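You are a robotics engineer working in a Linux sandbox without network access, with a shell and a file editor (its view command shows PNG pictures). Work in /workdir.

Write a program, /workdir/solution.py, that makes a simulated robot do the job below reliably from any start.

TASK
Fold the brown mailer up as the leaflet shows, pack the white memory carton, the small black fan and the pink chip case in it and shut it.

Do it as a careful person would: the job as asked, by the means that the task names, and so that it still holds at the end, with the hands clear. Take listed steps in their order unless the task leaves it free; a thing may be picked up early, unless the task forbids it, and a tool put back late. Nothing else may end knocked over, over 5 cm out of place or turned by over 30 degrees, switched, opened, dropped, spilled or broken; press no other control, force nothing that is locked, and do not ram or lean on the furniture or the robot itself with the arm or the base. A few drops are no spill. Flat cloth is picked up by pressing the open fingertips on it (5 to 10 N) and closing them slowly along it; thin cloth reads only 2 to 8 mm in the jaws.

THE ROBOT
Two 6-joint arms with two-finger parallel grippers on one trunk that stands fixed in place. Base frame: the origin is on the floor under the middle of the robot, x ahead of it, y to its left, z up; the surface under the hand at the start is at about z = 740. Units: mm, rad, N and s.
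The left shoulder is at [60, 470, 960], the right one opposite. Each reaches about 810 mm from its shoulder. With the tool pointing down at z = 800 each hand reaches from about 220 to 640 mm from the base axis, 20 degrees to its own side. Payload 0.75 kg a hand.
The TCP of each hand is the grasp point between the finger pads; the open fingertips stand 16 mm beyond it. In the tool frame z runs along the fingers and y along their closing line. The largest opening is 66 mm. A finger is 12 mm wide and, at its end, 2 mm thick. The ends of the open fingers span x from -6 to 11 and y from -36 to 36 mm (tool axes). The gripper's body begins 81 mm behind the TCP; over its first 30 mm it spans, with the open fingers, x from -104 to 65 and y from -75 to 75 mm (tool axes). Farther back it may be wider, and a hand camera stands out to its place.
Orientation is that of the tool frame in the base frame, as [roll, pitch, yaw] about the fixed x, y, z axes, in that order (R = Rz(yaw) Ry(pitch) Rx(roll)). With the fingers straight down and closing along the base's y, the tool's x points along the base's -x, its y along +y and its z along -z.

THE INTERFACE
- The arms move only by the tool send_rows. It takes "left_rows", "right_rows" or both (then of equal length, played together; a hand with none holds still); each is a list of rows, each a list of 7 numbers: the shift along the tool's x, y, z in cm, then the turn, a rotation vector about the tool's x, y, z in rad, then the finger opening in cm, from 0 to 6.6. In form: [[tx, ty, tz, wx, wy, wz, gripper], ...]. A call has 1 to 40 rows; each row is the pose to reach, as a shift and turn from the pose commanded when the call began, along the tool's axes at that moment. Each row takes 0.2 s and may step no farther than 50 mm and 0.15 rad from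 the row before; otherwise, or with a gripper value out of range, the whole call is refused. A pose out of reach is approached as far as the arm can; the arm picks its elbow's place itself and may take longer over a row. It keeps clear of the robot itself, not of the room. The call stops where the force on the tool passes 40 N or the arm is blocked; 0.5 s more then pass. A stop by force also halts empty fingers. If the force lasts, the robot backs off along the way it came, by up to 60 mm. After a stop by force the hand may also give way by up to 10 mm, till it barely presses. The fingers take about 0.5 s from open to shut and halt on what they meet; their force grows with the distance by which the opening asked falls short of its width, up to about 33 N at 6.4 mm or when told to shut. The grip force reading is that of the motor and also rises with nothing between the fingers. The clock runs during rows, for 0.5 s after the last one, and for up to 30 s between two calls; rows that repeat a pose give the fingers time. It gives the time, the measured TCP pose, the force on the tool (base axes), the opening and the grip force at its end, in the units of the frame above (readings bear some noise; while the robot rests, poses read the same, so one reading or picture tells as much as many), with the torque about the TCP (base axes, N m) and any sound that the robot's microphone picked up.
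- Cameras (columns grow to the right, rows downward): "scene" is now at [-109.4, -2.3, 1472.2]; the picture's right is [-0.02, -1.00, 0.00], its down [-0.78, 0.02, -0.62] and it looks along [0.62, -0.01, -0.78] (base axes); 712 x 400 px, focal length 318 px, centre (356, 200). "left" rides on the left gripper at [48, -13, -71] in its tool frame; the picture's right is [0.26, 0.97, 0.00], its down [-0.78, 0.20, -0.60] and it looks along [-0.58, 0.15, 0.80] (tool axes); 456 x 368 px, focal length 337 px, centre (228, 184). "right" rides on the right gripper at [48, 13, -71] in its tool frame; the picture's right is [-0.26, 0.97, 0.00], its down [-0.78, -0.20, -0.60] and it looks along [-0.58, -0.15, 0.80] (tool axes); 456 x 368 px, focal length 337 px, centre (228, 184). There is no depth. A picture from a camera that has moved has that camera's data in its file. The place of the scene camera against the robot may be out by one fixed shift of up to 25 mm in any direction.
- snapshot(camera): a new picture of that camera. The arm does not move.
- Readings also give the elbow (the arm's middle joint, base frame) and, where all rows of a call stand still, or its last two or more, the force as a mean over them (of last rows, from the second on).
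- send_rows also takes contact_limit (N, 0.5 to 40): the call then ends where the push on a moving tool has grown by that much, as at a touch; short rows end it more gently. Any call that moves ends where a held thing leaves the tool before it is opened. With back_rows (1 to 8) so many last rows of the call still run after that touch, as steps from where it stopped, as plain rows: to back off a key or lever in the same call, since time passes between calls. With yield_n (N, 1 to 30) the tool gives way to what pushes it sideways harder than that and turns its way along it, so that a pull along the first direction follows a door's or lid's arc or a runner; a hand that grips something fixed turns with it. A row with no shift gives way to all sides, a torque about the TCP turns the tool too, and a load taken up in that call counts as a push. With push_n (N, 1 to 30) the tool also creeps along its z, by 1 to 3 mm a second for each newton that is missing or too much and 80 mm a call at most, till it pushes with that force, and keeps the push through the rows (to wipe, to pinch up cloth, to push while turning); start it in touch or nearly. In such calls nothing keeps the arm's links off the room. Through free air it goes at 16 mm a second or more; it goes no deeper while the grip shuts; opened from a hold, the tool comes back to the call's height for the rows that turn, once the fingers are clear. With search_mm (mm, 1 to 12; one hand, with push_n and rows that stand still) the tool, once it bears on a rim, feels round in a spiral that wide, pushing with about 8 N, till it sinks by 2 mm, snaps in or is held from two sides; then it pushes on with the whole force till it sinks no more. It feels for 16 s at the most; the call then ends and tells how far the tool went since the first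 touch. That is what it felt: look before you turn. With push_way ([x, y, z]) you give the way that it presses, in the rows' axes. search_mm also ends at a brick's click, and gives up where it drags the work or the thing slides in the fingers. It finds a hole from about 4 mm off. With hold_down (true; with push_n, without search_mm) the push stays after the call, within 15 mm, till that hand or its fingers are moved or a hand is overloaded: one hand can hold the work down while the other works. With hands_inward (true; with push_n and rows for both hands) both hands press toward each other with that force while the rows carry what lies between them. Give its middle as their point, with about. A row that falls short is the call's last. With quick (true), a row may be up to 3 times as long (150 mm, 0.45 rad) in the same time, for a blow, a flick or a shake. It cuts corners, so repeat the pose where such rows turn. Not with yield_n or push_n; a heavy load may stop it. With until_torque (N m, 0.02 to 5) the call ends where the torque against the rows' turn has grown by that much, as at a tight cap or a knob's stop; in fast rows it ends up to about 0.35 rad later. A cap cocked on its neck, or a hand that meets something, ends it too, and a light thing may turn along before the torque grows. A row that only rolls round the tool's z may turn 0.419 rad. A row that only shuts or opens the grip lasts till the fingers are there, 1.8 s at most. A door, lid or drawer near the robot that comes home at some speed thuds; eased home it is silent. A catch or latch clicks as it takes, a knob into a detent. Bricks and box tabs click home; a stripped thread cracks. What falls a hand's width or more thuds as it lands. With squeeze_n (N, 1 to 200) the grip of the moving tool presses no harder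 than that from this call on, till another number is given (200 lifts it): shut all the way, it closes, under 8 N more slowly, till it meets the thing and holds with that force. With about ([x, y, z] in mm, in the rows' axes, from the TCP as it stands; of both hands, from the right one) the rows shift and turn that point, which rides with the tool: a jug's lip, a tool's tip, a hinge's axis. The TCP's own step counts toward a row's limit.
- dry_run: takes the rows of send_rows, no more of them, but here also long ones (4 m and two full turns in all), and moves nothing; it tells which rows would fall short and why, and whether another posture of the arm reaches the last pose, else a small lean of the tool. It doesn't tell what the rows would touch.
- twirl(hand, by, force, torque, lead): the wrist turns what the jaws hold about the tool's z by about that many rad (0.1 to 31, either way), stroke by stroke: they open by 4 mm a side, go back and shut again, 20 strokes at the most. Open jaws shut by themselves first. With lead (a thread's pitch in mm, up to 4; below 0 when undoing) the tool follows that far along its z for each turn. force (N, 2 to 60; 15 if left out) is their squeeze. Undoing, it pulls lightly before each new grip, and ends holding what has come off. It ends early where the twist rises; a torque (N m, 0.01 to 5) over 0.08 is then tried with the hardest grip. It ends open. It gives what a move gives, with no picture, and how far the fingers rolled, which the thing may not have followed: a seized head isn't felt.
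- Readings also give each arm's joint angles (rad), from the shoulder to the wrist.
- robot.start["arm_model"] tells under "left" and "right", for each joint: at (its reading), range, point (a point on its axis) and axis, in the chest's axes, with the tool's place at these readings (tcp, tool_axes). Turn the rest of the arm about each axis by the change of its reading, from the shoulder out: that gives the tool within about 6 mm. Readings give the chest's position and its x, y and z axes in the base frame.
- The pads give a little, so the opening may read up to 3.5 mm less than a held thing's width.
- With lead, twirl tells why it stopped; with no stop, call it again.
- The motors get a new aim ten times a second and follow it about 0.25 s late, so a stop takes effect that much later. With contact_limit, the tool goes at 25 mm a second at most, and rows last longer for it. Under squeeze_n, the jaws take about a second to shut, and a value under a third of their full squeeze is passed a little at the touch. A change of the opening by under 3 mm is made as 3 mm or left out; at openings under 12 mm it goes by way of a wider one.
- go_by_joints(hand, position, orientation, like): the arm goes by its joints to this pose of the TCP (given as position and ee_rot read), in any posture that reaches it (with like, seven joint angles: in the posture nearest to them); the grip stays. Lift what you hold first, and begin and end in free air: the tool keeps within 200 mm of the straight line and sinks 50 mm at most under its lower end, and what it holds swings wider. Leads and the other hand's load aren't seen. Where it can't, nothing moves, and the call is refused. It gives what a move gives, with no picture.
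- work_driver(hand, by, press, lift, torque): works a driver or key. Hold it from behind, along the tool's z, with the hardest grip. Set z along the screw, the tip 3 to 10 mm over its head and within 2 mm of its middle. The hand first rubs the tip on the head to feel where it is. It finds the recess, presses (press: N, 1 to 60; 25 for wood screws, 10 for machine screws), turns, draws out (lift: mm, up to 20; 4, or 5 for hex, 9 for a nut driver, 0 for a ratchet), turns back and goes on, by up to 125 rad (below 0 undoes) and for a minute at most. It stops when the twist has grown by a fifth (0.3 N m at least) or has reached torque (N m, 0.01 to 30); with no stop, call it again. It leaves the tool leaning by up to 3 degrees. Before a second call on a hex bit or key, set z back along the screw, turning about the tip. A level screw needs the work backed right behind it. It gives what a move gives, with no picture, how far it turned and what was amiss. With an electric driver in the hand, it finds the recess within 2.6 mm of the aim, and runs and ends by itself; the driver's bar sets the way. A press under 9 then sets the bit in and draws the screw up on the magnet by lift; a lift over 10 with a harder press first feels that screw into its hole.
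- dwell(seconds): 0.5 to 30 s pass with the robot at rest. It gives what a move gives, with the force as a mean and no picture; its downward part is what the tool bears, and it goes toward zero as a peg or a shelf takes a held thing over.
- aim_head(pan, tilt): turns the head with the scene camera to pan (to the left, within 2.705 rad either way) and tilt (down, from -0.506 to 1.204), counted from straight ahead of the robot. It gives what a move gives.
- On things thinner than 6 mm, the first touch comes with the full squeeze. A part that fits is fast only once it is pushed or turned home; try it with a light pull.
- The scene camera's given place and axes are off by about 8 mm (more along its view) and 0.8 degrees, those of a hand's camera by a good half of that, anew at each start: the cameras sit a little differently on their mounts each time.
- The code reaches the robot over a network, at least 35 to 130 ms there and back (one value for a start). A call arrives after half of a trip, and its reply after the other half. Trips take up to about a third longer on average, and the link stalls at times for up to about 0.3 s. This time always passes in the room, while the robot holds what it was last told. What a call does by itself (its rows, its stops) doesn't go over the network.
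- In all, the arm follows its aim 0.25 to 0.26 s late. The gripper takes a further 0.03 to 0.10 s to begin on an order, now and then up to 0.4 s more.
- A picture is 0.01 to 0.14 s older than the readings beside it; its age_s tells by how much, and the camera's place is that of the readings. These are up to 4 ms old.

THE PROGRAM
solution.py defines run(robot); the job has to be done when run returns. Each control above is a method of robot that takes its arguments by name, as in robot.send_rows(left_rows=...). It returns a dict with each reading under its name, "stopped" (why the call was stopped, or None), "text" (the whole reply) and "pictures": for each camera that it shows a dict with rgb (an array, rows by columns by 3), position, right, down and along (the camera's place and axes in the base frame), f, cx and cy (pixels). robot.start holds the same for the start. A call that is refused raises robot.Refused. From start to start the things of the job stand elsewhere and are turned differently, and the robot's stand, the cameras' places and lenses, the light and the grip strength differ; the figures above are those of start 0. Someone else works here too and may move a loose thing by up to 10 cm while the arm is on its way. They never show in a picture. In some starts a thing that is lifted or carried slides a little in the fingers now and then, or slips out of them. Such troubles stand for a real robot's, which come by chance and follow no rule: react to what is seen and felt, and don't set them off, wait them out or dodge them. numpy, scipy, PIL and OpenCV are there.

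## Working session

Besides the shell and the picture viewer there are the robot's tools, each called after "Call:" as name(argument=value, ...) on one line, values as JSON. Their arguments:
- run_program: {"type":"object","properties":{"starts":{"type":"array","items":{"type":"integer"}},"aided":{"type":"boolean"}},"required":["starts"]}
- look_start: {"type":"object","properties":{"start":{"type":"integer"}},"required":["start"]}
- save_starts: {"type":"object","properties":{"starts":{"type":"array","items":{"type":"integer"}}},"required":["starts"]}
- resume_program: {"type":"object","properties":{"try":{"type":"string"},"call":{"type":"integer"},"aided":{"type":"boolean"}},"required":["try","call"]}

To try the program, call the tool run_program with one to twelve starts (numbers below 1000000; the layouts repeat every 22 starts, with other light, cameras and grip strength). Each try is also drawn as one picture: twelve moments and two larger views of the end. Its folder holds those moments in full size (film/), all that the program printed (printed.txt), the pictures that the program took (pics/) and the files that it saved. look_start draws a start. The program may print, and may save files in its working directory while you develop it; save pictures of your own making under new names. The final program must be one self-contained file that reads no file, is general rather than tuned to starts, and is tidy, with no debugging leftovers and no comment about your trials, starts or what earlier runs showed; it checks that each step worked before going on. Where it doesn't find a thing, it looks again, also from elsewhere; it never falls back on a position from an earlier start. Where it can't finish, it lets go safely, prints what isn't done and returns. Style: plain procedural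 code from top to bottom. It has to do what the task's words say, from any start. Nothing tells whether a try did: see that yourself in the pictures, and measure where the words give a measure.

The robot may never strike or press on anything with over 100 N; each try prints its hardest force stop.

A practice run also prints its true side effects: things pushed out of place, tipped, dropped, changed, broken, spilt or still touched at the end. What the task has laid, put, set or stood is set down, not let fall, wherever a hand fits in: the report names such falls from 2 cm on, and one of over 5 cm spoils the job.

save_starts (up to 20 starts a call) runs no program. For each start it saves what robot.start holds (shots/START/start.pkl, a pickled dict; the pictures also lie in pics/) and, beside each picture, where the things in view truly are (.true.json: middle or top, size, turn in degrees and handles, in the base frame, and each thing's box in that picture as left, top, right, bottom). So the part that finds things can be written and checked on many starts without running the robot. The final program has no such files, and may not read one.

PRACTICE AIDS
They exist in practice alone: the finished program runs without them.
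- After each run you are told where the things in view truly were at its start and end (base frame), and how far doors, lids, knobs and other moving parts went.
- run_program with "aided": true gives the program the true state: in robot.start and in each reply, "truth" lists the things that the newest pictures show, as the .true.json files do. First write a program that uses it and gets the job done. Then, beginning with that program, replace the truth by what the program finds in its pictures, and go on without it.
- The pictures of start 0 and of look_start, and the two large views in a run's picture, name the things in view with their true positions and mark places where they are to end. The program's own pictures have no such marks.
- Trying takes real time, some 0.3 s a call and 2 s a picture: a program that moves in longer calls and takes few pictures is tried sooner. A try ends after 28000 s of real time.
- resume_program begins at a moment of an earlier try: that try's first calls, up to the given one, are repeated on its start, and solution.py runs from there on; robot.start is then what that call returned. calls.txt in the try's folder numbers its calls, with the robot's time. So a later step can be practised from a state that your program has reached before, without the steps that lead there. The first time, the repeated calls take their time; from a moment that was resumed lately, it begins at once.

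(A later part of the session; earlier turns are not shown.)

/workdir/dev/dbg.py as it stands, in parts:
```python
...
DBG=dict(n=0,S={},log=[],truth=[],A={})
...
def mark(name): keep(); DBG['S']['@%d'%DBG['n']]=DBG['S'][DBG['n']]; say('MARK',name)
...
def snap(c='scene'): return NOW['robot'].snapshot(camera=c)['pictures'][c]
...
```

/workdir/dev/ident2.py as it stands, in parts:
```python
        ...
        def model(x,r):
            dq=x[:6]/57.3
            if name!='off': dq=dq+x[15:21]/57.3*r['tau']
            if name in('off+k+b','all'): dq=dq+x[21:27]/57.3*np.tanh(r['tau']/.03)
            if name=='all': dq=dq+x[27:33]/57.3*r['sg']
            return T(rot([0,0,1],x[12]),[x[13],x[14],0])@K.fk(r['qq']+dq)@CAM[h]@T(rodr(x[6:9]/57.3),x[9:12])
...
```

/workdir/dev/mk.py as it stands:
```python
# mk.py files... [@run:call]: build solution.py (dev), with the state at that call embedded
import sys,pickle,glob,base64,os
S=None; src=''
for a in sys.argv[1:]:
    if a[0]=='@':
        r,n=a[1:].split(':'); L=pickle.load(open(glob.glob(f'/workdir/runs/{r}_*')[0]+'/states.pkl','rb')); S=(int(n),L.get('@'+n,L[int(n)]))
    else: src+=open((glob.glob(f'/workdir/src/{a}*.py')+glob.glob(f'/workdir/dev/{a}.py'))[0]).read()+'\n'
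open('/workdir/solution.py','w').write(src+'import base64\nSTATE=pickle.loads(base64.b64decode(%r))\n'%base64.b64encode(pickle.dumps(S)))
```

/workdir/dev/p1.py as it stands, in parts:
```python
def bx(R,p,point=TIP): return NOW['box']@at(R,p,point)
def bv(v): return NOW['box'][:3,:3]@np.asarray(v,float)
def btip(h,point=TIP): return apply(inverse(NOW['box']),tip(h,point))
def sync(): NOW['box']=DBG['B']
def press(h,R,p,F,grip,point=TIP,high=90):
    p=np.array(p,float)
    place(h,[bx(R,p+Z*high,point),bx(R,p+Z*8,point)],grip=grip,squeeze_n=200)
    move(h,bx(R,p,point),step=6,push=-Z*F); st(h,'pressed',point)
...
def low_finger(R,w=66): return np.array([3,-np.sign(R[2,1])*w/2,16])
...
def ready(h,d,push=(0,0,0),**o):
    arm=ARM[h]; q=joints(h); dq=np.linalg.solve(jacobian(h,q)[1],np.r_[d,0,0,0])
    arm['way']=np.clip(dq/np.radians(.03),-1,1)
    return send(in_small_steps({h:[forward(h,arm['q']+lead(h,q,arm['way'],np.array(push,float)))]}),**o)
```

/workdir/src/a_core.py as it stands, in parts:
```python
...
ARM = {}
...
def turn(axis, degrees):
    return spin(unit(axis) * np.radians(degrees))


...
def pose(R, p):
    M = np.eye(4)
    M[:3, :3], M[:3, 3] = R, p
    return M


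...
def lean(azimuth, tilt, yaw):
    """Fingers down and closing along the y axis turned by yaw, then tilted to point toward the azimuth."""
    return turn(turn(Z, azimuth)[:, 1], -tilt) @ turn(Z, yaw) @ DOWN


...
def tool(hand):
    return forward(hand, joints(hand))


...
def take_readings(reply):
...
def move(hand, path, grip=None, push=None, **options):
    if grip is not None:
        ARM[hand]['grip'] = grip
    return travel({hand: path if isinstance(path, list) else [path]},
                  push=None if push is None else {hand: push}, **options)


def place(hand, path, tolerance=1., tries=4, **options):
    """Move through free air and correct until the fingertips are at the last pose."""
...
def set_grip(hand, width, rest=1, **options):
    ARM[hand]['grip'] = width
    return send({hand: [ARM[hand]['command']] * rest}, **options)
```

```bash
cd /workdir; ./o
```

```text
/workdir/runs/020_start6
14 --- 4 3 1.0
17 pressed l [-123.5   29.7    0.2] g 65.9 0.1 F [-2.  4.  4.] {} [0. 0. 1.] 0 0
18 ready l [-123.8   29.4    0.1] g 65.9 0.1 F [ 1. -3. -5.] {} [0. 0. 1.] 0 0
19 closed l [-129.4   29.5    1.2] g 47.7 2.1 F [-3. -1. -3.] {fwa: 1.1} [ 1. -0.  1.] 0 0
20 4 l [-119.3   30.3    2.6] g 48.5 3.5 F [-4. -5. -7.] {fwa: 1.8} [ 1. -0.  1.] -1 0
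21 8 l [-117.3   31.8    4.5] g 48.8 4.1 F [-8.  2. -5.] {fwa: 3.6} [3. 1. 1.] -1 0
22 12 l [-115.6   32.4    7.5] g 48.8 4.4 F [-11.   3.  -7.] {fwa: 6} [4. 0. 1.] -2 0
23 16 l [-115.    32.4   11.1] g 48.8 4.6 F [-10.   2.  -8.] {fwa: 9} [4. 0. 1.] -2 0
24 22 l [-94.   30.2  25.8] g 38.5 0.1 F [ 0. -3. -4.] {} [4. 0. 1.] -2 0
25 --- 4 3 2.0
28 pressed l [-123.8   30.9   -0.3] g 65.9 0.2 F [-2.  5.  7.] {} [0. 0. 1.] 0 0
29 ready l [-124.2   30.9   -0.3] g 65.9 0.0 F [ 3. -6. -5.] {} [0. 0. 1.] 0 0
30 closed l [-130.5   30.5    0.7] g 46.6 2.6 F [-2. -4. -4.] {fwa: 1.1} [0. 0. 1.] 0 0
31 4 l [-120.2   30.6    1.7] g 47.4 4.8 F [-10.   1.  -6.] {fwa: 1.5} [ 1. -0.  1.] 0 0
32 8 l [-111.3   33.1    5.3] g 43.3 5.7 F [-14.   7.  -6.] {fwa: 4.7} [ 8. -1.  1.] -2 0
33 12 l [-107.    34.1    8. ] g 39.2 6.7 F [-14.   6.  -4.] {fwa: 7} [11. -2.  1.] -3 0
34 16 l [-104.5   34.6    8.3] g 37.4 6.3 F [-11.   2.  -6.] {fwa: 7} [14. -4.  1.] -4 0
35 22 l [-77.5  32.1  23. ] g 24.8 0.0 F [-1.  1. -5.] {} [15. -4.  1.] -4 0
36 --- 4 5 1.0
38 pressed l [-123.7   29.9   -0.2] g 65.9 0.0 F [ 0. -2.  9.] {} [-1.  0.  1.] 0 0
39 ready l [-124.5   29.7   -0.5] g 65.9 0.1 F [ 1. -3. -4.] {} [-1.  0.  1.] 0 0
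40 closed l [-131.7   29.4    0.2] g 44.0 3.1 F [-3. -2. -3.] {fwa: 0.8} [-1.  0.  1.] 0 0
41 4 l [-120.6   29.4    1.5] g 44.8 4.5 F [-3. -9. -6.] {fwa: 1.4} [0. 0. 1.] 0 0
42 8 l [-119.9   30.     3.8] g 44.8 4.7 F [-11.   2.  -5.] {fwa: 3.4} [0. 0. 1.] -1 0
43 12 l [-118.    30.7    5.3] g 44.8 5.0 F [-11.   2.  -6.] {fwa: 4.9} [ 1. -0.  1.] -1 0
44 16 l [-116.5   31.7    8.6] g 44.8 5.0 F [-11.   3.  -7.] {fwa: 8} [ 2. -0.  1.] -2 0
45 22 l [-115.2   31.8   13.2] g 44.8 4.7 F [-11.   1.  -8.] {fwa: 12} [ 3. -1.  1.] -2 0
46 30 l [-112.    32.3   21.2] g 44.8 4.9 F [-10.   3.  -7.] {fwa: 19} [ 4. -1.  1.] -3 0
46 MARK ok
48 open l [-93.6  31.2  22.6] g 65.9 0.0 F [ 6. -8. -4.] {fwa: 2.7} [ 4. -1.  1.] -3 0
50 low l [-102.1   29.    15.4] g 65.9 0.1 F [ 1. -2.  4.] {fwa: 2.7} [ 4. -1.  1.] -3 0
51 60 l [-87.5  30.2  40.4] g 65.9 0.0 F [-1. -0. -4.] {fwa: 2.7} [ 4. -1.  1.] -3 0
52 back l [-126.2   31.    28. ] g 65.9 0.0 F [ 6. -8. -4.] {fwa: 2.7} [ 4. -1.  1.] -3 0
53 90 l [-65.4  28.6  50.9] g 65.9 0.0 F [-10.   9.   2.] {fwa: 2.7} [ 4. -1.  1.] -3 0
54 back l [-125.5   30.9   28.8] g 65.9 0.1 F [ 5. -8. -4.] {fwa: 2.7} [ 3. -1.  1.] -3 0
55 110 l [-58.   24.4  50.5] g 65.9 0.0 F [-21.  15.   5.] {fwa: 2.8} [ 4. -1.  1.] -3 0
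56 back l [-125.6   30.2   29. ] g 65.9 0.1 F [ 6. -9. -4.] {fwa: 2.8} [ 4. -1.  1.] -3 0
57 130 l [-48.5  17.5  48.3] g 65.9 0.0 F [-28.  18.  11.] {fwa: 2.9, lowa: 0.8} [ 7. -3.  1.] -3 0
58 back l [-125.7   30.3   27.8] g 65.9 0.0 F [ 5. -8. -4.] {fwa: 2.9, lowa: 0.8} [ 7. -3.  1.] -3 0
59 150 l [-40.5  10.7  38.4] g 65.9 0.0 F [-32.  18.  14.] {fwa: 2.9, lowa: 0.8} [10. -7.  1.] -3 0
60 back l [-125.4   29.9   28.5] g 65.9 0.1 F [ 6. -9. -3.] {fwa: 2.9, lowa: 0.7} [ 9. -6.  1.] -3 0
61 STOP stopped in row 16 (left hand): the force on the tool passed its limit at 40 N (the readings are from after the stop) (hand on the other arm); the commanded pose is now the measured one []
61 170 l [-38.7  11.   31.3] g 65.9 0.0 F [ 4. -7. -2.] {fwa: 3.0} [13. -9.  1.] -3 0 stopped in row 16 (left hand): the force on the tool passed its limit at 40 N (the readings are from after the stop) (hand on the other arm); the commanded pose is now the me
62 back l [-125.2   29.6   34.9] g 65.9 0.1 F [ 5. -8. -4.] {fwa: 3.0} [ 14. -10.   1.] -3 0
```

```bash
cd /workdir; python3 - <<'E'
import pickle,numpy as np
st=pickle.load(open('shots/6/start.pkl','rb'))
for h in ('left','right'):
    m=st['arm_model'][h]
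    for k in m: print(h,k,np.round(m[k],2).tolist())
E
```

```text
left at [1.08, 0.45, 0.0, 0.95, 0.0, 1.75, 1.08]
left range [[-3.05, 3.05], [-1.82, 1.22], [0.0, 0.0], [0.03, 3.11], [-3.05, 3.05], [-1.83, 2.2], [-3.05, 3.05]]
left point [[60.0, 470.0, -48.0], [60.0, 470.0, 0.0], [60.0, 470.0, 0.0], [147.3, 307.4, 243.9], [240.6, 133.6, 276.8], [287.3, 46.6, 293.2], [286.6, 47.6, 188.5]]
left axis [[0.0, 0.0, -1.0], [0.88, 0.47, 0.0], [0.0, 0.0, 0.0], [0.88, 0.47, 0.0], [-0.47, 0.87, -0.16], [0.88, 0.47, -0.0], [0.01, -0.01, 1.0]]Traceback (most recent call last):
  File "<stdin>", line 5, in <module>
    return _wrapfunc(a, 'round', decimals=decimals, out=out)
    return _wrapit(obj, method, *args, **kwds)
    result = getattr(arr, method)(*args, **kwds)
numpy._core._exceptions._UFuncOutputCastingError: Cannot cast ufunc 'multiply' output from dtype('float64') to dtype('bool') with casting rule 'same_kind'
```

View /workdir/runs/020_start6/film.png

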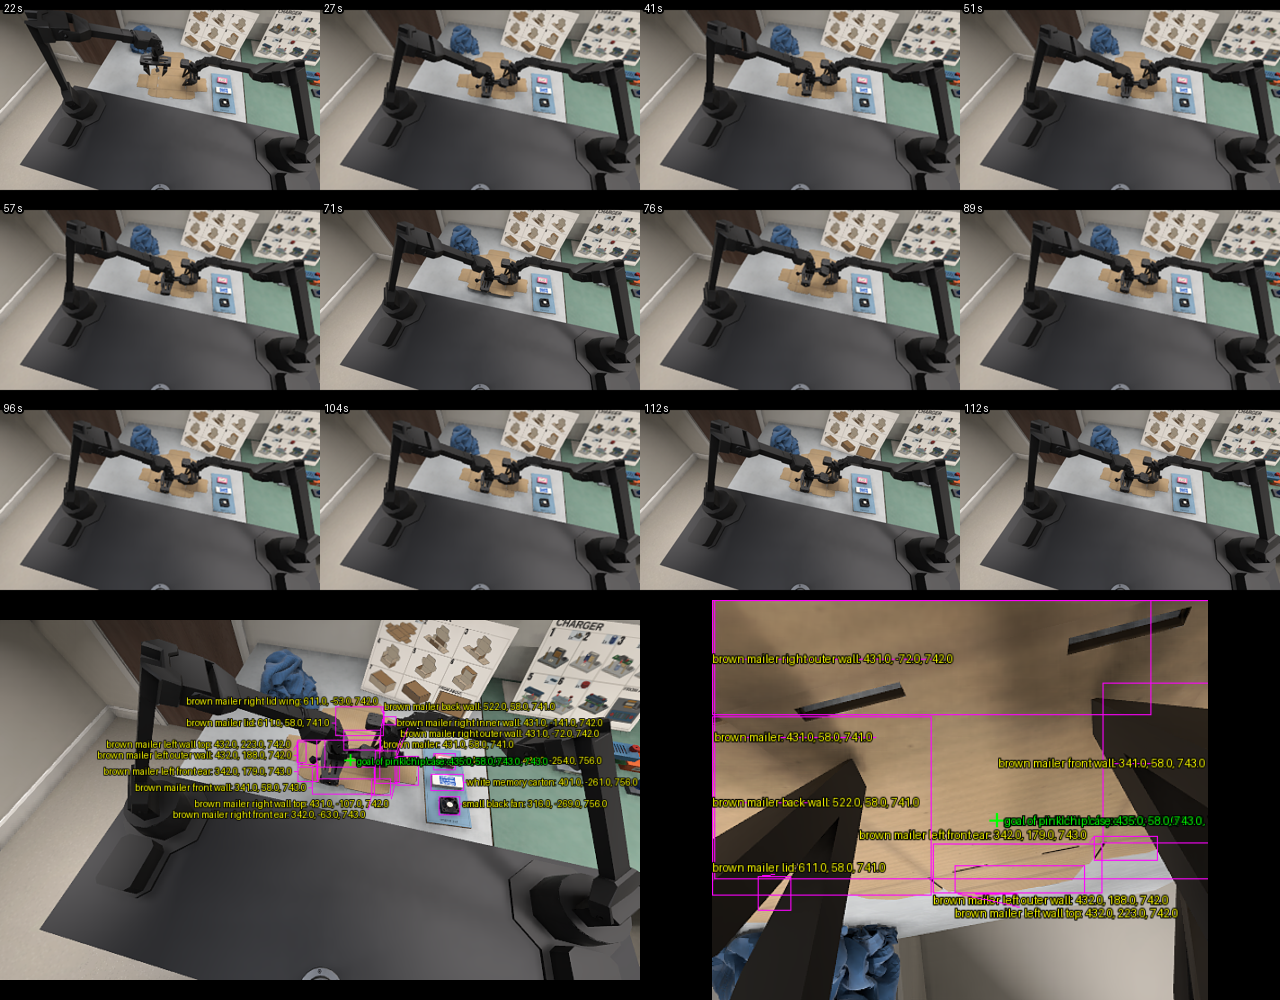

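```bash
cd /workdir; cat >> dev/p1.py <<'E'
def scoop(h,edge,az,yaw,L,tilt=4,sq=5,top=40,k=1.):
    R=lean(az,tilt,yaw); t=low_finger(R); n=turn(Z,az)[:,0]; e=np.r_[edge,0]-1.5*n
    press(h,R,e,1,66,t,high=60); ready(h,Z)
    set_grip(h,0,squeeze_n=sq,rest=2); st(h,'closed',t)
    p=btip(h,t)
    move(h,[bx(R,p+Z*z+n*(min(z,10)*k+z*z/2/L),t) for z in np.arange(4,top+1,4)],push=bv(n*4)); st(h,'raised',low_finger(R,ARM[h]['width']))
    return R
def arc(hinge,n,r,a,off=2):
    a=np.radians(a); return np.r_[hinge,1.3]+n*(-r*np.cos(a)-off*np.sin(a))+Z*(r*np.sin(a)-off*np.cos(a))
E
cat > dev/e9.py <<'E'
def main(robot):
    h='left'; sync()
    move(h,bx(lean(0,0,45),[-90,120,140]))
    R=scoop(h,[-122,30],0,90,63,top=52); snap()
    if DBG['A'].get('front wall',0)<10: return
    sync(); t=low_finger(R,ARM[h]['width']); p=btip(h,t)
    move(h,bx(R,p+[8,0,8],t),push=bv(X*6)); st(h,'more',t); mark('up')
    move(h,bx(R,[-135,30,55],t)); st(h,'off',t); R=lean(0,0,90)
    place(h,bx(R,[-130,30,8]),grip=0,squeeze_n=200); st(h,'low')
    for a in (60,90,110,130,150,170,185):
        sync()
        path=[bx(R,arc([-59,30],X,48,x,4)) for x in range(10 if a==60 else 20,a+1,5)]
        move(h,path,step=15); st(h,a)
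        move(h,path[::-3]+[bx(R,[-125,30,20])],step=20); st(h,'back')
    snap()
E
python3 dev/mk.py a_ dbg p1 e9 @018:14
```

```text
(no output)
```

Call:
resume_program(try="018_start6", call=14, aided=true)

```text
start 6: the program ran to its end; ended at 39 s after 7 calls; force stops 0; side effects: mailer is still touched; picture: runs/021_start6/film.png
truly, at the start (base frame, mm): brown mailer middle [341.0, 49.0, 741.0], turned -77.0 degrees; white memory carton middle [401.0, -261.0, 756.0], turned -85.0 degrees; brown mailer inside top [345.0, 50.0, 743.0], turned -77.0 degrees; small black fan middle [316.0, -269.0, 756.0], turned -81.0 degrees; pink chip case middle [482.0, -254.0, 756.0], turned -90.0 degrees; brown mailer front wall middle [253.0, 29.0, 741.0], turned to 0.0 degrees (shut 90.0, open 0.0); brown mailer left front ear middle [227.0, 148.0, 741.0], turned to -0.0 degrees (shut 90.0, open 0.0); brown mailer left outer wall middle [312.0, 176.0, 741.0], turned to -0.0 degrees (shut 90.0, open 0.0); brown mailer right front ear middle [280.0, -89.0, 741.0], turned to -0.0 degrees (shut 90.0, open 0.0); order board middle [401.0, -261.0, 744.0], turned -85.0 degrees; brown mailer back wall middle [429.0, 69.0, 741.0], turned to -0.0 degrees (shut 90.0, open 0.0); brown mailer right outer wall middle [369.0, -78.0, 741.0], turned to -0.0 degrees (shut 90.0, open 0.0); brown mailer left wall top middle [305.0, 210.0, 741.0], turned to 0.0 degrees (shut 90.0, open 0.0); brown mailer left back ear middle [401.0, 187.0, 741.0], turned to 0.0 degrees (shut 90.0, open 0.0); brown mailer right wall top middle [377.0, -112.0, 741.0], turned to 0.0 degrees (shut 90.0, open 0.0); brown mailer left inner wall middle [297.0, 243.0, 741.0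], turned to 0.0 degrees (shut 90.0, open 0.0)
truly, at the end (base frame, mm): brown mailer middle [404.0, 69.0, 741.0], turned -84.0 degrees; white memory carton middle [401.0, -261.0, 756.0], turned -85.0 degrees; brown mailer inside top [408.0, 70.0, 743.0], turned -84.0 degrees; small black fan middle [316.0, -269.0, 756.0], turned -81.0 degrees; pink chip case middle [482.0, -254.0, 756.0], turned -90.0 degrees; brown mailer right outer wall middle [419.0, -60.0, 742.0], turned to 0.0 degrees (shut 90.0, open 0.0); brown mailer front wall middle [315.0, 60.0, 745.0], turned to 6.7 degrees (shut 90.0, open 0.0); brown mailer right wall top middle [422.0, -95.0, 742.0], turned to -0.0 degrees (shut 90.0, open 0.0); brown mailer right back ear middle [506.0, -41.0, 741.0], turned to 0.0 degrees (shut 90.0, open 0.0); brown mailer left front ear middle [303.0, 180.0, 745.0], turned to 0.0 degrees (shut 90.0, open 0.0); brown mailer right front ear middle [329.0, -61.0, 745.0], turned to 0.3 degrees (shut 90.0, open 0.0); brown mailer back wall middle [495.0, 79.0, 741.0], turned to 0.0 degrees (shut 90.0, open 0.0); brown mailer right inner wall middle [426.0, -129.0, 742.0], turned to 0.0 degrees (shut 90.0, open 0.0); brown mailer left outer wall middle [390.0, 199.0, 742.0], turned to 0.0 degrees (shut 90.0, open 0.0); brown mailer left wall top middle [386.0, 233.0, 742.0], turned to 0.0 degrees (shut 90.0, open 0.0); brown mailer right lid wing middle [595.0, -21.0, 742.0], turned to 0.0 degrees (shut 90.0, open 0.0)
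truly, parts that move: brown mailer front wall turns from 90 (shut) to 0 (open) degrees: 0 at the start, 0 to 6.7 on the way, 6.7 at the end; brown mailer left front ear turns from 90 (shut) to 0 (open) degrees: -0 at the start, -0 to -0 on the way, 0 at the end; brown mailer left outer wall turns from 90 (shut) to 0 (open) degrees: -0 at the start, -0 to -0 on the way, 0 at the end; brown mailer right front ear turns from 90 (shut) to 0 (open) degrees: -0 at the start, -0 to 0.3 on the way, 0.3 at the end; brown mailer back wall turns from 90 (shut) to 0 (open) degrees: -0 at the start, -0 to -0 on the way, 0 at the end; brown mailer right outer wall turns from 90 (shut) to 0 (open) degrees: -0 at the start, -0 to 0.1 on the way, 0 at the end; brown mailer left wall top turns from 90 (shut) to 0 (open) degrees: 0 at the start, 0 to 0 on the way, 0 at the end; brown mailer left back ear turns from 90 (shut) to 0 (open) degrees: 0 at the start, 0 to 0 on the way, 0 at the end
```

```bash
cd /workdir; ./o
```

```text
/workdir/runs/021_start6
17 pressed l [-124.8   30.    -0.1] g 65.9 0.2 F [-1. -1.  3.] {} [0. 0. 1.] 0 0
19 closed l [-133.6   30.2    0.3] g 37.4 3.4 F [-5.  0. -4.] {fwa: 1.0} [ 1. -0.  1.] -1 0
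20 raised l [-70.3  32.4  52.9] g 18.5 0.0 F [-0. -1. -4.] {fwa: 7} [6. 0. 1.] -3 0
```

```bash
cd /workdir; cat > dev/e9.py <<'E'
def main(robot):
    h='left'; sync()
    R=lean(0,15,90); t=low_finger(R,20)
    move(h,bx(R,[-132,30,50],t),grip=20,squeeze_n=200)
    place(h,bx(R,[-127,30,1.5],t)); st(h,'low',t)
    move(h,[bx(R,p,t) for p in ([-114,30,1.5],[-108,30,6],[-100,30,16],[-92,30,26],[-85,30,32])],step=6); st(h,'in',t)
    move(h,[bx(R,p,t) for p in ([-100,30,20],[-130,30,10])]); st(h,'out',t); mark('up')
    R=lean(0,10,90); t=np.array([3,0,16.])
    move(h,bx(R,[-135,30,12]),grip=0);
    for a in (60,90,110,130,150,170,185):
        sync()
        path=[bx(R,arc([-59,30],X,46,x,4)) for x in range(5 if a==60 else 20,a+1,5)]
        move(h,path,step=15); st(h,a)
        move(h,path[::-3]+[bx(R,[-125,30,20])],step=20); st(h,'back')
    snap()
E
python3 dev/mk.py a_ dbg p1 e9 @021:21
```

```text
(no output)
```

Call:
resume_program(try="021_start6", call=21, aided=true)

```text
start 6: the program ran to its end; ended at 39 s after 0 calls; force stops 0; side effects: mailer is still touched; picture: runs/022_start6/film.png
truly, at the start (base frame, mm): brown mailer middle [341.0, 49.0, 741.0], turned -77.0 degrees; white memory carton middle [401.0, -261.0, 756.0], turned -85.0 degrees; brown mailer inside top [345.0, 50.0, 743.0], turned -77.0 degrees; small black fan middle [316.0, -269.0, 756.0], turned -81.0 degrees; pink chip case middle [482.0, -254.0, 756.0], turned -90.0 degrees; brown mailer front wall middle [253.0, 29.0, 741.0], turned to 0.0 degrees (shut 90.0, open 0.0); brown mailer left front ear middle [227.0, 148.0, 741.0], turned to -0.0 degrees (shut 90.0, open 0.0); brown mailer left outer wall middle [312.0, 176.0, 741.0], turned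 to -0.0 degrees (shut 90.0, open 0.0); brown mailer right front ear middle [280.0, -89.0, 741.0], turned to -0.0 degrees (shut 90.0, open 0.0); order board middle [401.0, -261.0, 744.0], turned -85.0 degrees; brown mailer back wall middle [429.0, 69.0, 741.0], turned to -0.0 degrees (shut 90.0, open 0.0); brown mailer right outer wall middle [369.0, -78.0, 741.0], turned to -0.0 degrees (shut 90.0, open 0.0); brown mailer left wall top middle [305.0, 210.0, 741.0], turned to 0.0 degrees (shut 90.0, open 0.0); brown mailer left back ear middle [401.0, 187.0, 741.0], turned to 0.0 degrees (shut 90.0, open 0.0); brown mailer right wall top middle [377.0, -112.0, 741.0], turned to 0.0 degrees (shut 90.0, open 0.0); brown mailer left inner wall middle [297.0, 243.0, 741.0], turned to 0.0 degrees (shut 90.0, open 0.0)
truly, at the end (base frame, mm): brown mailer middle [404.0, 69.0, 741.0], turned -84.0 degrees; white memory carton middle [401.0, -261.0, 756.0], turned -85.0 degrees; brown mailer inside top [408.0, 70.0, 743.0], turned -84.0 degrees; small black fan middle [316.0, -269.0, 756.0], turned -81.0 degrees; pink chip case middle [482.0, -254.0, 756.0], turned -90.0 degrees; brown mailer right outer wall middle [419.0, -60.0, 742.0], turned to 0.0 degrees (shut 90.0, open 0.0); brown mailer front wall middle [315.0, 60.0, 745.0], turned to 6.7 degrees (shut 90.0, open 0.0); brown mailer right wall top middle [422.0, -95.0, 742.0], turned to -0.0 degrees (shut 90.0, open 0.0); brown mailer right back ear middle [506.0, -41.0, 741.0], turned to 0.0 degrees (shut 90.0, open 0.0); brown mailer left front ear middle [303.0, 180.0, 745.0], turned to 0.0 degrees (shut 90.0, open 0.0); brown mailer right front ear middle [329.0, -61.0, 745.0], turned to 0.3 degrees (shut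 90.0, open 0.0); brown mailer back wall middle [495.0, 79.0, 741.0], turned to 0.0 degrees (shut 90.0, open 0.0); brown mailer right inner wall middle [426.0, -129.0, 742.0], turned to 0.0 degrees (shut 90.0, open 0.0); brown mailer left outer wall middle [390.0, 199.0, 742.0], turned to 0.0 degrees (shut 90.0, open 0.0); brown mailer left wall top middle [386.0, 233.0, 742.0], turned to 0.0 degrees (shut 90.0, open 0.0); brown mailer right lid wing middle [595.0, -21.0, 742.0], turned to 0.0 degrees (shut 90.0, open 0.0)
truly, parts that move: brown mailer front wall turns from 90 (shut) to 0 (open) degrees: 0 at the start, 0 to 6.7 on the way, 6.7 at the end; brown mailer left front ear turns from 90 (shut) to 0 (open) degrees: -0 at the start, -0 to -0 on the way, 0 at the end; brown mailer left outer wall turns from 90 (shut) to 0 (open) degrees: -0 at the start, -0 to -0 on the way, 0 at the end; brown mailer right front ear turns from 90 (shut) to 0 (open) degrees: -0 at the start, -0 to 0.3 on the way, 0.3 at the end; brown mailer back wall turns from 90 (shut) to 0 (open) degrees: -0 at the start, -0 to -0 on the way, 0 at the end; brown mailer right outer wall turns from 90 (shut) to 0 (open) degrees: -0 at the start, -0 to 0.1 on the way, 0 at the end; brown mailer left wall top turns from 90 (shut) to 0 (open) degrees: 0 at the start, 0 to 0 on the way, 0 at the end; brown mailer left back ear turns from 90 (shut) to 0 (open) degrees: 0 at the start, 0 to 0 on the way, 0 at the end
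GIVEUP a place is out of reach of the left hand
```

```bash
cd /workdir; ./o
```

```text
/workdir/runs/022_start6
21 GIVEUP a place is out of reach of the left hand
```

```bash
cd /workdir; sed -i 's/lean(0,15,90)/lean(-15,12,70)/; s/lean(0,10,90)/lean(-15,12,70)/' dev/e9.py; python3 dev/mk.py a_ dbg p1 e9 @021:21
```

```text
(no output)
```

Call:
resume_program(try="021_start6", call=21, aided=true)

```text
start 6: the program ran to its end; ended at 108 s after 22 calls; force stops 0; side effects: mailer is still touched; picture: runs/023_start6/film.png
truly, at the start (base frame, mm): brown mailer middle [341.0, 49.0, 741.0], turned -77.0 degrees; white memory carton middle [401.0, -261.0, 756.0], turned -85.0 degrees; brown mailer inside top [345.0, 50.0, 743.0], turned -77.0 degrees; small black fan middle [316.0, -269.0, 756.0], turned -81.0 degrees; pink chip case middle [482.0, -254.0, 756.0], turned -90.0 degrees; brown mailer front wall middle [253.0, 29.0, 741.0], turned to 0.0 degrees (shut 90.0, open 0.0); brown mailer left front ear middle [227.0, 148.0, 741.0], turned to -0.0 degrees (shut 90.0, open 0.0); brown mailer left outer wall middle [312.0, 176.0, 741.0], turned to -0.0 degrees (shut 90.0, open 0.0); brown mailer right front ear middle [280.0, -89.0, 741.0], turned to -0.0 degrees (shut 90.0, open 0.0); order board middle [401.0, -261.0, 744.0], turned -85.0 degrees; brown mailer back wall middle [429.0, 69.0, 741.0], turned to -0.0 degrees (shut 90.0, open 0.0); brown mailer right outer wall middle [369.0, -78.0, 741.0], turned to -0.0 degrees (shut 90.0, open 0.0); brown mailer left wall top middle [305.0, 210.0, 741.0], turned to 0.0 degrees (shut 90.0, open 0.0); brown mailer left back ear middle [401.0, 187.0, 741.0], turned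 to 0.0 degrees (shut 90.0, open 0.0); brown mailer right wall top middle [377.0, -112.0, 741.0], turned to 0.0 degrees (shut 90.0, open 0.0); brown mailer left inner wall middle [297.0, 243.0, 741.0], turned to 0.0 degrees (shut 90.0, open 0.0)
truly, at the end (base frame, mm): brown mailer middle [429.0, 66.0, 741.0], turned -95.0 degrees; white memory carton middle [401.0, -261.0, 756.0], turned -85.0 degrees; brown mailer inside top [433.0, 66.0, 743.0], turned -95.0 degrees; small black fan middle [316.0, -269.0, 756.0], turned -81.0 degrees; pink chip case middle [482.0, -254.0, 756.0], turned -90.0 degrees; brown mailer right outer wall middle [418.0, -64.0, 742.0], turned to 0.0 degrees (shut 90.0, open 0.0); brown mailer front wall middle [339.0, 74.0, 746.0], turned to 8.7 degrees (shut 90.0, open 0.0); brown mailer right wall top middle [415.0, -98.0, 742.0], turned to -0.0 degrees (shut 90.0, open 0.0); brown mailer left front ear middle [351.0, 194.0, 746.0], turned to 0.0 degrees (shut 90.0, open 0.0); brown mailer right back ear middle [508.0, -62.0, 742.0], turned to 0.0 degrees (shut 90.0, open 0.0); brown mailer right front ear middle [330.0, -47.0, 746.0], turned to 0.2 degrees (shut 90.0, open 0.0); brown mailer back wall middle [519.0, 58.0, 742.0], turned to 0.1 degrees (shut 90.0, open 0.0); brown mailer right inner wall middle [412.0, -132.0, 742.0], turned to -0.0 degrees (shut 90.0, open 0.0); brown mailer left outer wall middle [440.0, 196.0, 742.0], turned to 0.6 degrees (shut 90.0, open 0.0); brown mailer right lid wing middle [599.0, -59.0, 742.0], turned to 0.0 degrees (shut 90.0, open 0.0); brown mailer left wall top middle [443.0, 230.0, 742.0], turned to -0.0 degrees (shut 90.0, open 0.0)
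truly, parts that move: brown mailer front wall turns from 90 (shut) to 0 (open) degrees: 0 at the start, 0 to 32.7 on the way, 8.7 at the end; brown mailer left front ear turns from 90 (shut) to 0 (open) degrees: -0 at the start, -0 to -0 on the way, 0 at the end; brown mailer left outer wall turns from 90 (shut) to 0 (open) degrees: -0 at the start, -0 to 0.7 on the way, 0.6 at the end; brown mailer right front ear turns from 90 (shut) to 0 (open) degrees: -0 at the start, -0 to 0.3 on the way, 0.2 at the end; brown mailer back wall turns from 90 (shut) to 0 (open) degrees: -0 at the start, -0 to 0.1 on the way, 0.1 at the end; brown mailer right outer wall turns from 90 (shut) to 0 (open) degrees: -0 at the start, -0 to 0.1 on the way, 0 at the end; brown mailer left wall top turns from 90 (shut) to 0 (open) degrees: 0 at the start, 0 to 0 on the way, -0 at the end; brown mailer left back ear turns from 90 (shut) to 0 (open) degrees: 0 at the start, 0 to 0 on the way, 0 at the end
```

```bash
cd /workdir; ./o
```

```text
/workdir/runs/023_start6
25 low l [-126.7   30.4    2.3] g 19.6 0.0 F [-1.  6.  3.] {fwa: 4.2} [0. 0. 1.] 0 0
26 in l [-102.4   33.4   22.2] g 21.5 6.4 F [-13.   5.  -4.] {fwa: 25} [11. -1.  1.] -4 0
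27 out l [-129.3   31.6    9.2] g 19.6 0.0 F [ 3. -7. -4.] {fwa: 8} [11. -1.  1.] -4 0
27 MARK up
29 60 l [-101.2   33.8   29.3] g 0.0 23.5 F [-14.   7.  -2.] {fwa: 33} [10. -2.  1.] -4 0
30 back l [-123.3   31.6   17.1] g 0.0 24.2 F [ 4. -7. -6.] {fwa: 12} [11. -3.  1.] -5 0
31 90 l [-63.7  31.   44.3] g 0.0 23.9 F [-5.  5.  2.] {fwa: 9, lowa: 0.7} [ 4. -1.  1.] -2 0
32 back l [-124.    31.3   17.3] g 0.0 24.2 F [ 5. -7. -5.] {fwa: 9, lowa: 0.7} [4. 0. 1.] -2 0
33 110 l [-48.3  30.7  43.1] g 0.0 24.7 F [-6.  5.  1.] {fwa: 9} [0. 0. 1.] 0 0
34 back l [-124.5   31.1   17.4] g 0.0 24.0 F [ 4. -6. -5.] {fwa: 9} [0. 0. 1.] 0 0
35 130 l [-33.2  30.4  37. ] g 0.0 24.5 F [-6.  7.  2.] {fwa: 9} [0. 0. 1.] 0 0
36 back l [-123.7   31.    17.2] g 0.0 24.4 F [ 6. -7. -5.] {fwa: 9} [0. 0. 1.] 0 0
37 150 l [-22.   30.   25.1] g 0.0 24.4 F [-6.  6.  2.] {fwa: 9} [-1. -0.  1.] 0 0
38 back l [-124.3   31.2   17.1] g 0.0 23.9 F [ 5. -8. -5.] {fwa: 9} [-1. -0.  1.] 0 0
39 170 l [-15.8  30.3  10.4] g 0.0 24.9 F [-5.  6.  3.] {fwa: 9} [0. 0. 1.] 0 0
40 back l [-123.9   31.5   17.3] g 0.0 24.4 F [ 5. -6. -4.] {fwa: 9} [0. 0. 1.] 0 0
41 185 l [-13.6  29.3   2.7] g 0.0 23.7 F [-11.   8.  10.] {fwa: 9} [0. 0. 1.] 0 0
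42 back l [-124.2   31.8   17.1] g 0.0 24.3 F [ 4. -7. -4.] {fwa: 9} [0. 0. 1.] 0 0
```

```bash
cd /workdir; cat > dev/e9.py <<'E'
def main(robot):
    h='left'; sync()
    R=lean(-10,8,80); t=low_finger(R,66)-Z*5
    move(h,bx(R,[-135,20,80],t),grip=66,squeeze_n=200)
    def r(x): return np.interp(x,[0,60,100,190],[58,58,54,54])
    for a in (45,70,90,110,130,150,170,185):
        sync(); a0=DBG['A']['front wall']
        if a0>45: t=low_finger(R,66)-Z*2
        place(h,bx(R,arc([-59,20],X,63,a0,1.3)-X*6,t),tolerance=2)
        path=[bx(R,arc([-59,20],X,r(x),x,1.3),t) for x in np.arange(a,a0,-5)[::-1]]
        move(h,path,step=15); st(h,a,t)
        move(h,path[::-2]+[bx(R,arc([-59,20],X,63,a0,1.3)-X*10,t)],step=20); st(h,'back',t)
        if a==45 and DBG['A']['front wall']<11: break
    snap()
E
python3 dev/mk.py a_ dbg p1 e9 @023:27
```

```text
(no output)
```

Call:
resume_program(try="023_start6", call=27, aided=true)

```text
start 6: the program ran to its end; ended at 107 s after 27 calls; force stops 1, the hardest at 40 N; side effects: mailer front is still touched; picture: runs/024_start6/film.png
truly, at the start (base frame, mm): brown mailer middle [341.0, 49.0, 741.0], turned -77.0 degrees; white memory carton middle [401.0, -261.0, 756.0], turned -85.0 degrees; brown mailer inside top [345.0, 50.0, 743.0], turned -77.0 degrees; small black fan middle [316.0, -269.0, 756.0], turned -81.0 degrees; pink chip case middle [482.0, -254.0, 756.0], turned -90.0 degrees; brown mailer front wall middle [253.0, 29.0, 741.0], turned to 0.0 degrees (shut 90.0, open 0.0); brown mailer left front ear middle [227.0, 148.0, 741.0], turned to -0.0 degrees (shut 90.0, open 0.0); brown mailer left outer wall middle [312.0, 176.0, 741.0], turned to -0.0 degrees (shut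 90.0, open 0.0); brown mailer right front ear middle [280.0, -89.0, 741.0], turned to -0.0 degrees (shut 90.0, open 0.0); order board middle [401.0, -261.0, 744.0], turned -85.0 degrees; brown mailer back wall middle [429.0, 69.0, 741.0], turned to -0.0 degrees (shut 90.0, open 0.0); brown mailer right outer wall middle [369.0, -78.0, 741.0], turned to -0.0 degrees (shut 90.0, open 0.0); brown mailer left wall top middle [305.0, 210.0, 741.0], turned to 0.0 degrees (shut 90.0, open 0.0); brown mailer left back ear middle [401.0, 187.0, 741.0], turned to 0.0 degrees (shut 90.0, open 0.0); brown mailer right wall top middle [377.0, -112.0, 741.0], turned to 0.0 degrees (shut 90.0, open 0.0); brown mailer left inner wall middle [297.0, 243.0, 741.0], turned to 0.0 degrees (shut 90.0, open 0.0)
truly, at the end (base frame, mm): brown mailer middle [495.0, 29.0, 742.0], turned -125.0 degrees; white memory carton middle [401.0, -261.0, 756.0], turned -85.0 degrees; brown mailer inside top [498.0, 27.0, 743.0], turned -125.0 degrees; small black fan middle [316.0, -269.0, 756.0], turned -81.0 degrees; pink chip case middle [482.0, -254.0, 756.0], turned -90.0 degrees; brown mailer front wall middle [432.0, 74.0, 767.0], turned to 54.2 degrees (shut 90.0, open 0.0); brown mailer right outer wall middle [421.0, -77.0, 742.0], turned to 0.1 degrees (shut 90.0, open 0.0); brown mailer right front ear middle [363.0, -26.0, 766.0], turned to -1.4 degrees (shut 90.0, open 0.0); brown mailer right wall top middle [401.0, -106.0, 742.0], turned to 0.0 degrees (shut 90.0, open 0.0); brown mailer left front ear middle [501.0, 173.0, 766.0], turned to 0.0 degrees (shut 90.0, open 0.0); brown mailer right back ear middle [499.0, -121.0, 742.0], turned to 0.2 degrees (shut 90.0, open 0.0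); brown mailer right inner wall middle [381.0, -134.0, 742.0], turned to 0.0 degrees (shut 90.0, open 0.0); brown mailer back wall middle [570.0, -22.0, 741.0], turned to -0.0 degrees (shut 90.0, open 0.0); brown mailer left outer wall middle [569.0, 136.0, 742.0], turned to -0.0 degrees (shut 90.0, open 0.0); brown mailer left wall top middle [589.0, 165.0, 741.0], turned to 0.0 degrees (shut 90.0, open 0.0); brown mailer left inner wall middle [609.0, 193.0, 742.0], turned to 0.0 degrees (shut 90.0, open 0.0)
truly, parts that move: brown mailer front wall turns from 90 (shut) to 0 (open) degrees: 0 at the start, 0 to 102.3 on the way, 54.2 at the end; brown mailer left front ear turns from 90 (shut) to 0 (open) degrees: -0 at the start, -0 to -0 on the way, 0 at the end; brown mailer left outer wall turns from 90 (shut) to 0 (open) degrees: -0 at the start, -0 to -0 on the way, -0 at the end; brown mailer right front ear turns from 90 (shut) to 0 (open) degrees: -0 at the start, -1.4 to 0.3 on the way, -1.4 at the end; brown mailer back wall turns from 90 (shut) to 0 (open) degrees: -0 at the start, -0 to -0 on the way, -0 at the end; brown mailer right outer wall turns from 90 (shut) to 0 (open) degrees: -0 at the start, -0 to 0.1 on the way, 0.1 at the end; brown mailer left wall top turns from 90 (shut) to 0 (open) degrees: 0 at the start, 0 to 0 on the way, 0 at the end; brown mailer left back ear turns from 90 (shut) to 0 (open) degrees: 0 at the start, 0 to 0.3 on the way, 0.3 at the end
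GIVEUP a place is out of reach of the left hand
```

```bash
cd /workdir; ./o
```

```text
/workdir/runs/024_start6
31 45 l [-113.4   20.7   32.7] g 65.9 2.0 F [-7.  2. -7.] {fwa: 31} [0. 0. 1.] 0 0
32 back l [-130.8   19.6   10.9] g 65.5 0.0 F [ 4. -7. -3.] {fwa: 12} [0. 0. 1.] 0 0
34 70 l [-89.4  16.9  52.2] g 65.9 1.4 F [-11.   8.   3.] {fwa: 62} [0. 0. 1.] 0 0
35 back l [-131.2   20.2   13.1] g 65.5 0.0 F [ 4. -7. -4.] {fwa: 29} [0. 0. 1.] 0 0
38 90 l [-66.9  17.4  56.1] g 65.9 0.9 F [-10.   7.   2.] {fwa: 84} [0. 0. 1.] 0 0
39 back l [-124.    20.2   29.5] g 65.5 0.2 F [ 4. -8. -4.] {fwa: 41} [0. 0. 1.] 0 0
41 110 l [-52.9  16.9  53.9] g 65.9 1.3 F [-17.  13.  10.] {fwa: 99} [0. 0. 1.] 0 0
42 back l [-116.4   20.3   40.4] g 65.5 0.0 F [ 5. -8. -4.] {fwa: 50} [0. 0. 1.] 0 0
45 130 l [-26.   19.7  44.6] g 65.5 0.0 F [-7.  8.  0.] {fwa: 50} [0. 0. 1.] 0 0
46 back l [-109.5   20.6   49.5] g 65.5 0.1 F [ 5. -8. -4.] {fwa: 46} [0. 0. 1.] 0 0
48 STOP stopped in row 18 (left hand): the force on the tool passed its limit at 40 N (the readings are from after the stop); the commanded pose is now the measured one []
48 150 l [-43.2  16.2  55. ] g 65.9 0.2 F [ 5. -7.  6.] {fwa: 102} [ 5. -3.  1.] -2 0 stopped in row 18 (left hand): the force on the tool passed its limit at 40 N (the readings are from after the stop); the commanded pose is now the measured one
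49 back l [-113.2   20.6   45.8] g 65.5 0.0 F [ 5. -7. -4.] {fwa: 55} [ 42. -14.   1.] -16 0
52 170 l [-8.8 19.1 12.6] g 65.9 1.2 F [-11.   6.   4.] {fwa: 77, rfe: -1.4} [ 43. -17.   1.] -20 0
53 back l [-105.1   22.1   51.6] g 65.5 0.0 F [ 9. -6. -3.] {fwa: 54, rfe: -1.4} [ 43. -17.   2.] -21 0
54 GIVEUP a place is out of reach of the left hand
```

```bash
cd /workdir; cat > dev/e9.py <<'E'
def main(robot):
    h='left'; sync()
    move('right',pose(np.eye(3),Z*40)@tool('right')); sync()
    press('right',lean(80,35,90),[55,-40,2.6],22,66,high=40); sync()
    R=lean(-10,8,80); t=low_finger(R,20)-Z*5; v=55
    move(h,bx(R,[-135,v,50],t),grip=20,squeeze_n=200)
    def r(x): return np.interp(x,[0,60,100,150,190],[58,58,50,44,44])
    for a,dw in ((100,0),(100,15),(125,0),(150,0),(170,0),(185,0),(185,10)):
        sync(); a0=DBG['A']['front wall']
        if a0>45: t=low_finger(R,20)-Z*2
        place(h,bx(R,arc([-59,v],X,min(63,r(a0)+5),a0,1.3)-X*8,t),tolerance=2)
        path=[bx(R,arc([-59,v],X,r(x),x,1.3),t) for x in np.arange(a,a0,-5)[::-1]]
        move(h,path,step=15); st(h,a,t)
        if dw: take_readings(robot.dwell(seconds=dw)); st(h,'dwelt',t)
        move(h,path[::-2]+[bx(R,arc([-59,v],X,r(a0)+5,a0,1.3)-X*15,t)],step=20); st(h,'back',t)
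    take_readings(robot.dwell(seconds=20)); st(h,'dwelt',t)
    snap()
E
python3 dev/mk.py a_ dbg p1 e9 @023:27
```

```text
(no output)
```

Call:
resume_program(try="023_start6", call=27, aided=true)

```text
start 6: the program ran to its end; ended at 182 s after 32 calls; force stops 2, the hardest at 40 N; side effects: mailer is still touched; mailer front is still touched; picture: runs/025_start6/film.png
truly, at the start (base frame, mm): brown mailer middle [341.0, 49.0, 741.0], turned -77.0 degrees; white memory carton middle [401.0, -261.0, 756.0], turned -85.0 degrees; brown mailer inside top [345.0, 50.0, 743.0], turned -77.0 degrees; small black fan middle [316.0, -269.0, 756.0], turned -81.0 degrees; pink chip case middle [482.0, -254.0, 756.0], turned -90.0 degrees; brown mailer front wall middle [253.0, 29.0, 741.0], turned to 0.0 degrees (shut 90.0, open 0.0); brown mailer left front ear middle [227.0, 148.0, 741.0], turned to -0.0 degrees (shut 90.0, open 0.0); brown mailer left outer wall middle [312.0, 176.0, 741.0], turned to -0.0 degrees (shut 90.0, open 0.0); brown mailer right front ear middle [280.0, -89.0, 741.0], turned to -0.0 degrees (shut 90.0, open 0.0); order board middle [401.0, -261.0, 744.0], turned -85.0 degrees; brown mailer back wall middle [429.0, 69.0, 741.0], turned to -0.0 degrees (shut 90.0, open 0.0); brown mailer right outer wall middle [369.0, -78.0, 741.0], turned to -0.0 degrees (shut 90.0, open 0.0); brown mailer left wall top middle [305.0, 210.0, 741.0], turned to 0.0 degrees (shut 90.0, open 0.0); brown mailer left back ear middle [401.0, 187.0, 741.0], turned to 0.0 degrees (shut 90.0, open 0.0); brown mailer right wall top middle [377.0, -112.0, 741.0], turned to 0.0 degrees (shut 90.0, open 0.0); brown mailer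 left inner wall middle [297.0, 243.0, 741.0], turned to 0.0 degrees (shut 90.0, open 0.0)
truly, at the end (base frame, mm): brown mailer middle [387.0, 70.0, 742.0], turned -86.0 degrees; white memory carton middle [401.0, -261.0, 756.0], turned -85.0 degrees; brown mailer inside top [391.0, 70.0, 743.0], turned -86.0 degrees; small black fan middle [316.0, -269.0, 756.0], turned -81.0 degrees; pink chip case middle [482.0, -254.0, 756.0], turned -90.0 degrees; brown mailer back wall middle [478.0, 76.0, 742.0], turned to -0.2 degrees (shut 90.0, open 0.0); brown mailer right back ear middle [484.0, -45.0, 742.0], turned to 0.2 degrees (shut 90.0, open 0.0); brown mailer left front ear middle [295.0, 185.0, 759.0], turned to -3.6 degrees (shut 90.0, open 0.0); brown mailer front wall middle [304.0, 64.0, 761.0], turned to 38.5 degrees (shut 90.0, open 0.0); brown mailer right outer wall middle [396.0, -60.0, 742.0], turned to -0.0 degrees (shut 90.0, open 0.0); brown mailer lid middle [566.0, 82.0, 742.0], turned to 0.1 degrees (shut 90.0, open 0.0); brown mailer right wall top middle [398.0, -95.0, 742.0], turned to 0.0 degrees (shut 90.0, open 0.0); brown mailer left outer wall middle [378.0, 200.0, 742.0], turned to 0.1 degrees (shut 90.0, open 0.0); brown mailer left wall top middle [376.0, 234.0, 742.0], turned to -0.1 degrees (shut 90.0, open 0.0); brown mailer right inner wall middle [401.0, -129.0, 742.0], turned to 0.0 degrees (shut 90.0, open 0.0); brown mailer right front ear middle [312.0, -57.0, 759.0], turned to -3.6 degrees (shut 90.0, open 0.0)
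truly, parts that move: brown mailer front wall turns from 90 (shut) to 0 (open) degrees: 0 at the start, 0 to 152.3 on the way, 38.5 at the end; brown mailer left front ear turns from 90 (shut) to 0 (open) degrees: -0 at the start, -49.2 to -0 on the way, -3.6 at the end; brown mailer left outer wall turns from 90 (shut) to 0 (open) degrees: -0 at the start, -0 to 0.8 on the way, 0.1 at the end; brown mailer right front ear turns from 90 (shut) to 0 (open) degrees: -0 at the start, -49.2 to 0.3 on the way, -3.6 at the end; brown mailer back wall turns from 90 (shut) to 0 (open) degrees: -0 at the start, -0.2 to 0.1 on the way, -0.2 at the end; brown mailer right outer wall turns from 90 (shut) to 0 (open) degrees: -0 at the start, -0.1 to 0.2 on the way, -0 at the end; brown mailer left wall top turns from 90 (shut) to 0 (open) degrees: 0 at the start, -0.1 to 0 on the way, -0.1 at the end; brown mailer left back ear turns from 90 (shut) to 0 (open) degrees: 0 at the start, 0 to 0.2 on the way, 0.2 at the end
```

```bash
cd /workdir; ./o
```

```text
/workdir/runs/025_start6
30 pressed r [ 55.6 -41.    9.4] g 65.1 0.1 F [ 2. -0. 26.] {fwa: 8} [0. 1. 1.] 0 0
34 100 l [-58.   53.   49.8] g 20.4 1.3 F [-9.  6.  3.] {fwa: 90} [ 2. -0.  1.] 0 0
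35 back l [-133.9   55.    10.2] g 20.0 0.5 F [ 6. -6. -3.] {fwa: 6} [ 2. -0.  1.] 0 0
37 100 l [-57.1  53.1  50.1] g 20.4 1.9 F [-10.   7.   5.] {fwa: 93} [0. 0. 1.] 0 0
38 dwelt l [-55.2  53.2  49.6] g 20.0 1.7 F [-5.  3.  4.] {fwa: 96} [0. 0. 1.] -1 0
39 back l [-133.5   53.4   11.5] g 20.0 0.3 F [ 4. -5. -1.] {fwa: 7} [0. 0. 1.] -1 0
41 125 l [-35.   53.   40.8] g 20.0 1.3 F [-4.  3.  5.] {fwa: 127} [0. 0. 1.] 0 0
42 back l [-132.5   52.2   14.1] g 20.0 0.6 F [ 5. -6.  0.] {fwa: 10} [0. 0. 1.] 0 0
44 150 l [-24.7  53.1  31.9] g 20.7 4.6 F [-11.  10.  18.] {lfe: -20, fwa: 144, rfe: -20} [0. 0. 1.] 0 0
45 back l [-132.9   54.4   14.8] g 20.0 0.7 F [ 4. -4.  0.] {lfe: -0.8, fwa: 10, rfe: -0.8} [0. 0. 1.] 0 0
47 STOP stopped in row 34 (left hand): the force on the tool passed its limit at 40 N (the readings are from after the stop); the commanded pose is now the measured one []
47 170 l [-21.2  53.8  27.1] g 21.5 5.9 F [-3.  2.  6.] {lfe: -49, fwa: 152, rfe: -49} [0. 0. 1.] 0 0 stopped in row 34 (left hand): the force on the tool passed its limit at 40 N (the readings are from after the stop); the commanded pose is now the measured o
48 back l [-125.4   51.5   22.1] g 22.2 14.3 F [ 9. -5.  4.] {lfe: -2.8, fwa: 32} [-16.  -2.   2.] 1 0
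49 STOP stopped in row 2 (left hand): the held thing left the tool; the commanded pose is now the measured one []
50 STOP stopped in row 32 (left hand): the force on the tool passed its limit at 40 N (the readings are from after the stop); the commanded pose is now the measured one []
50 185 l [-10.9  47.5  28.5] g 25.5 14.8 F [-1.  2.  4.] {fwa: 140, lfe: -18, lowa: 0.8, rfe: -18} [13. -7.  1.] -8 0 stopped in row 32 (left hand): the force on the tool passed its limit at 40 N (the readings are from after the stop); the commanded pose is no
51 back l [-127.2   58.3   35.3] g 18.5 0.2 F [ 4. -7. -4.] {lfe: -3.3, fwa: 36} [-11.   0.   2.] -1 0
55 185 l [-15.   54.5   4.9] g 20.0 3.3 F [-9. 10. 15.] {lfe: -13, fwa: 77, rfe: -13} [41. -5.  2.] -5 0
56 dwelt l [-14.9  54.4   4.8] g 20.0 3.7 F [-9.  9. 16.] {lfe: -13, fwa: 77, rfe: -13} [41. -5.  2.] -5 0
57 back l [-124.7   55.9   39. ] g 18.9 0.4 F [ 5. -8. -3.] {lfe: -3.2, fwa: 36} [1. 4. 2.] 2 0
58 dwelt l [-125.6   55.2   41.4] g 18.9 0.3 F [ 2. -2. -2.] {lfe: -3.6, fwa: 38} [-1.  4.  2.] 3 0
```

```bash
cd /workdir; cat > dev/e9.py <<'E'
def main(robot):
    h='left'; sync()
    R=lean(-10,8,80); t=low_finger(R,66)-Z*5; v=55
    move(h,bx(R,[-135,v,50],t),grip=66,squeeze_n=200)
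    def r(x): return np.interp(x,[0,60,100,150,190],[58,58,50,48,48])
    for a,dw in ((100,0),(100,15),(125,0),(140,0),(150,0),(150,10),(160,0)):
        sync(); a0=DBG['A']['front wall']
        if a0>45: t=low_finger(R,66)-Z*2
        place(h,bx(R,arc([-59,v],X,min(63,r(a0)+5),a0,1.3)-X*8,t),tolerance=2)
        path=[bx(R,arc([-59,v],X,r(x),x,1.3),t) for x in np.arange(a,a0,-5)[::-1]]
        move(h,path,step=15); st(h,a,t)
        if dw: take_readings(robot.dwell(seconds=dw)); st(h,'dwelt',t)
        move(h,[bx(R,arc([-59,v],X,r(x),x,1.3),t) for x in np.arange(a,.55*a-20,-10)]+[bx(R,arc([-59,v],X,r(a0),.55*a-20,1.3)-X*12,t)],step=20); st(h,'back',t)
        take_readings(robot.dwell(seconds=10)); st(h,'dwelt',t)
    snap()
E
python3 dev/mk.py a_ dbg p1 e9 @025:30
```

```text
(no output)
```

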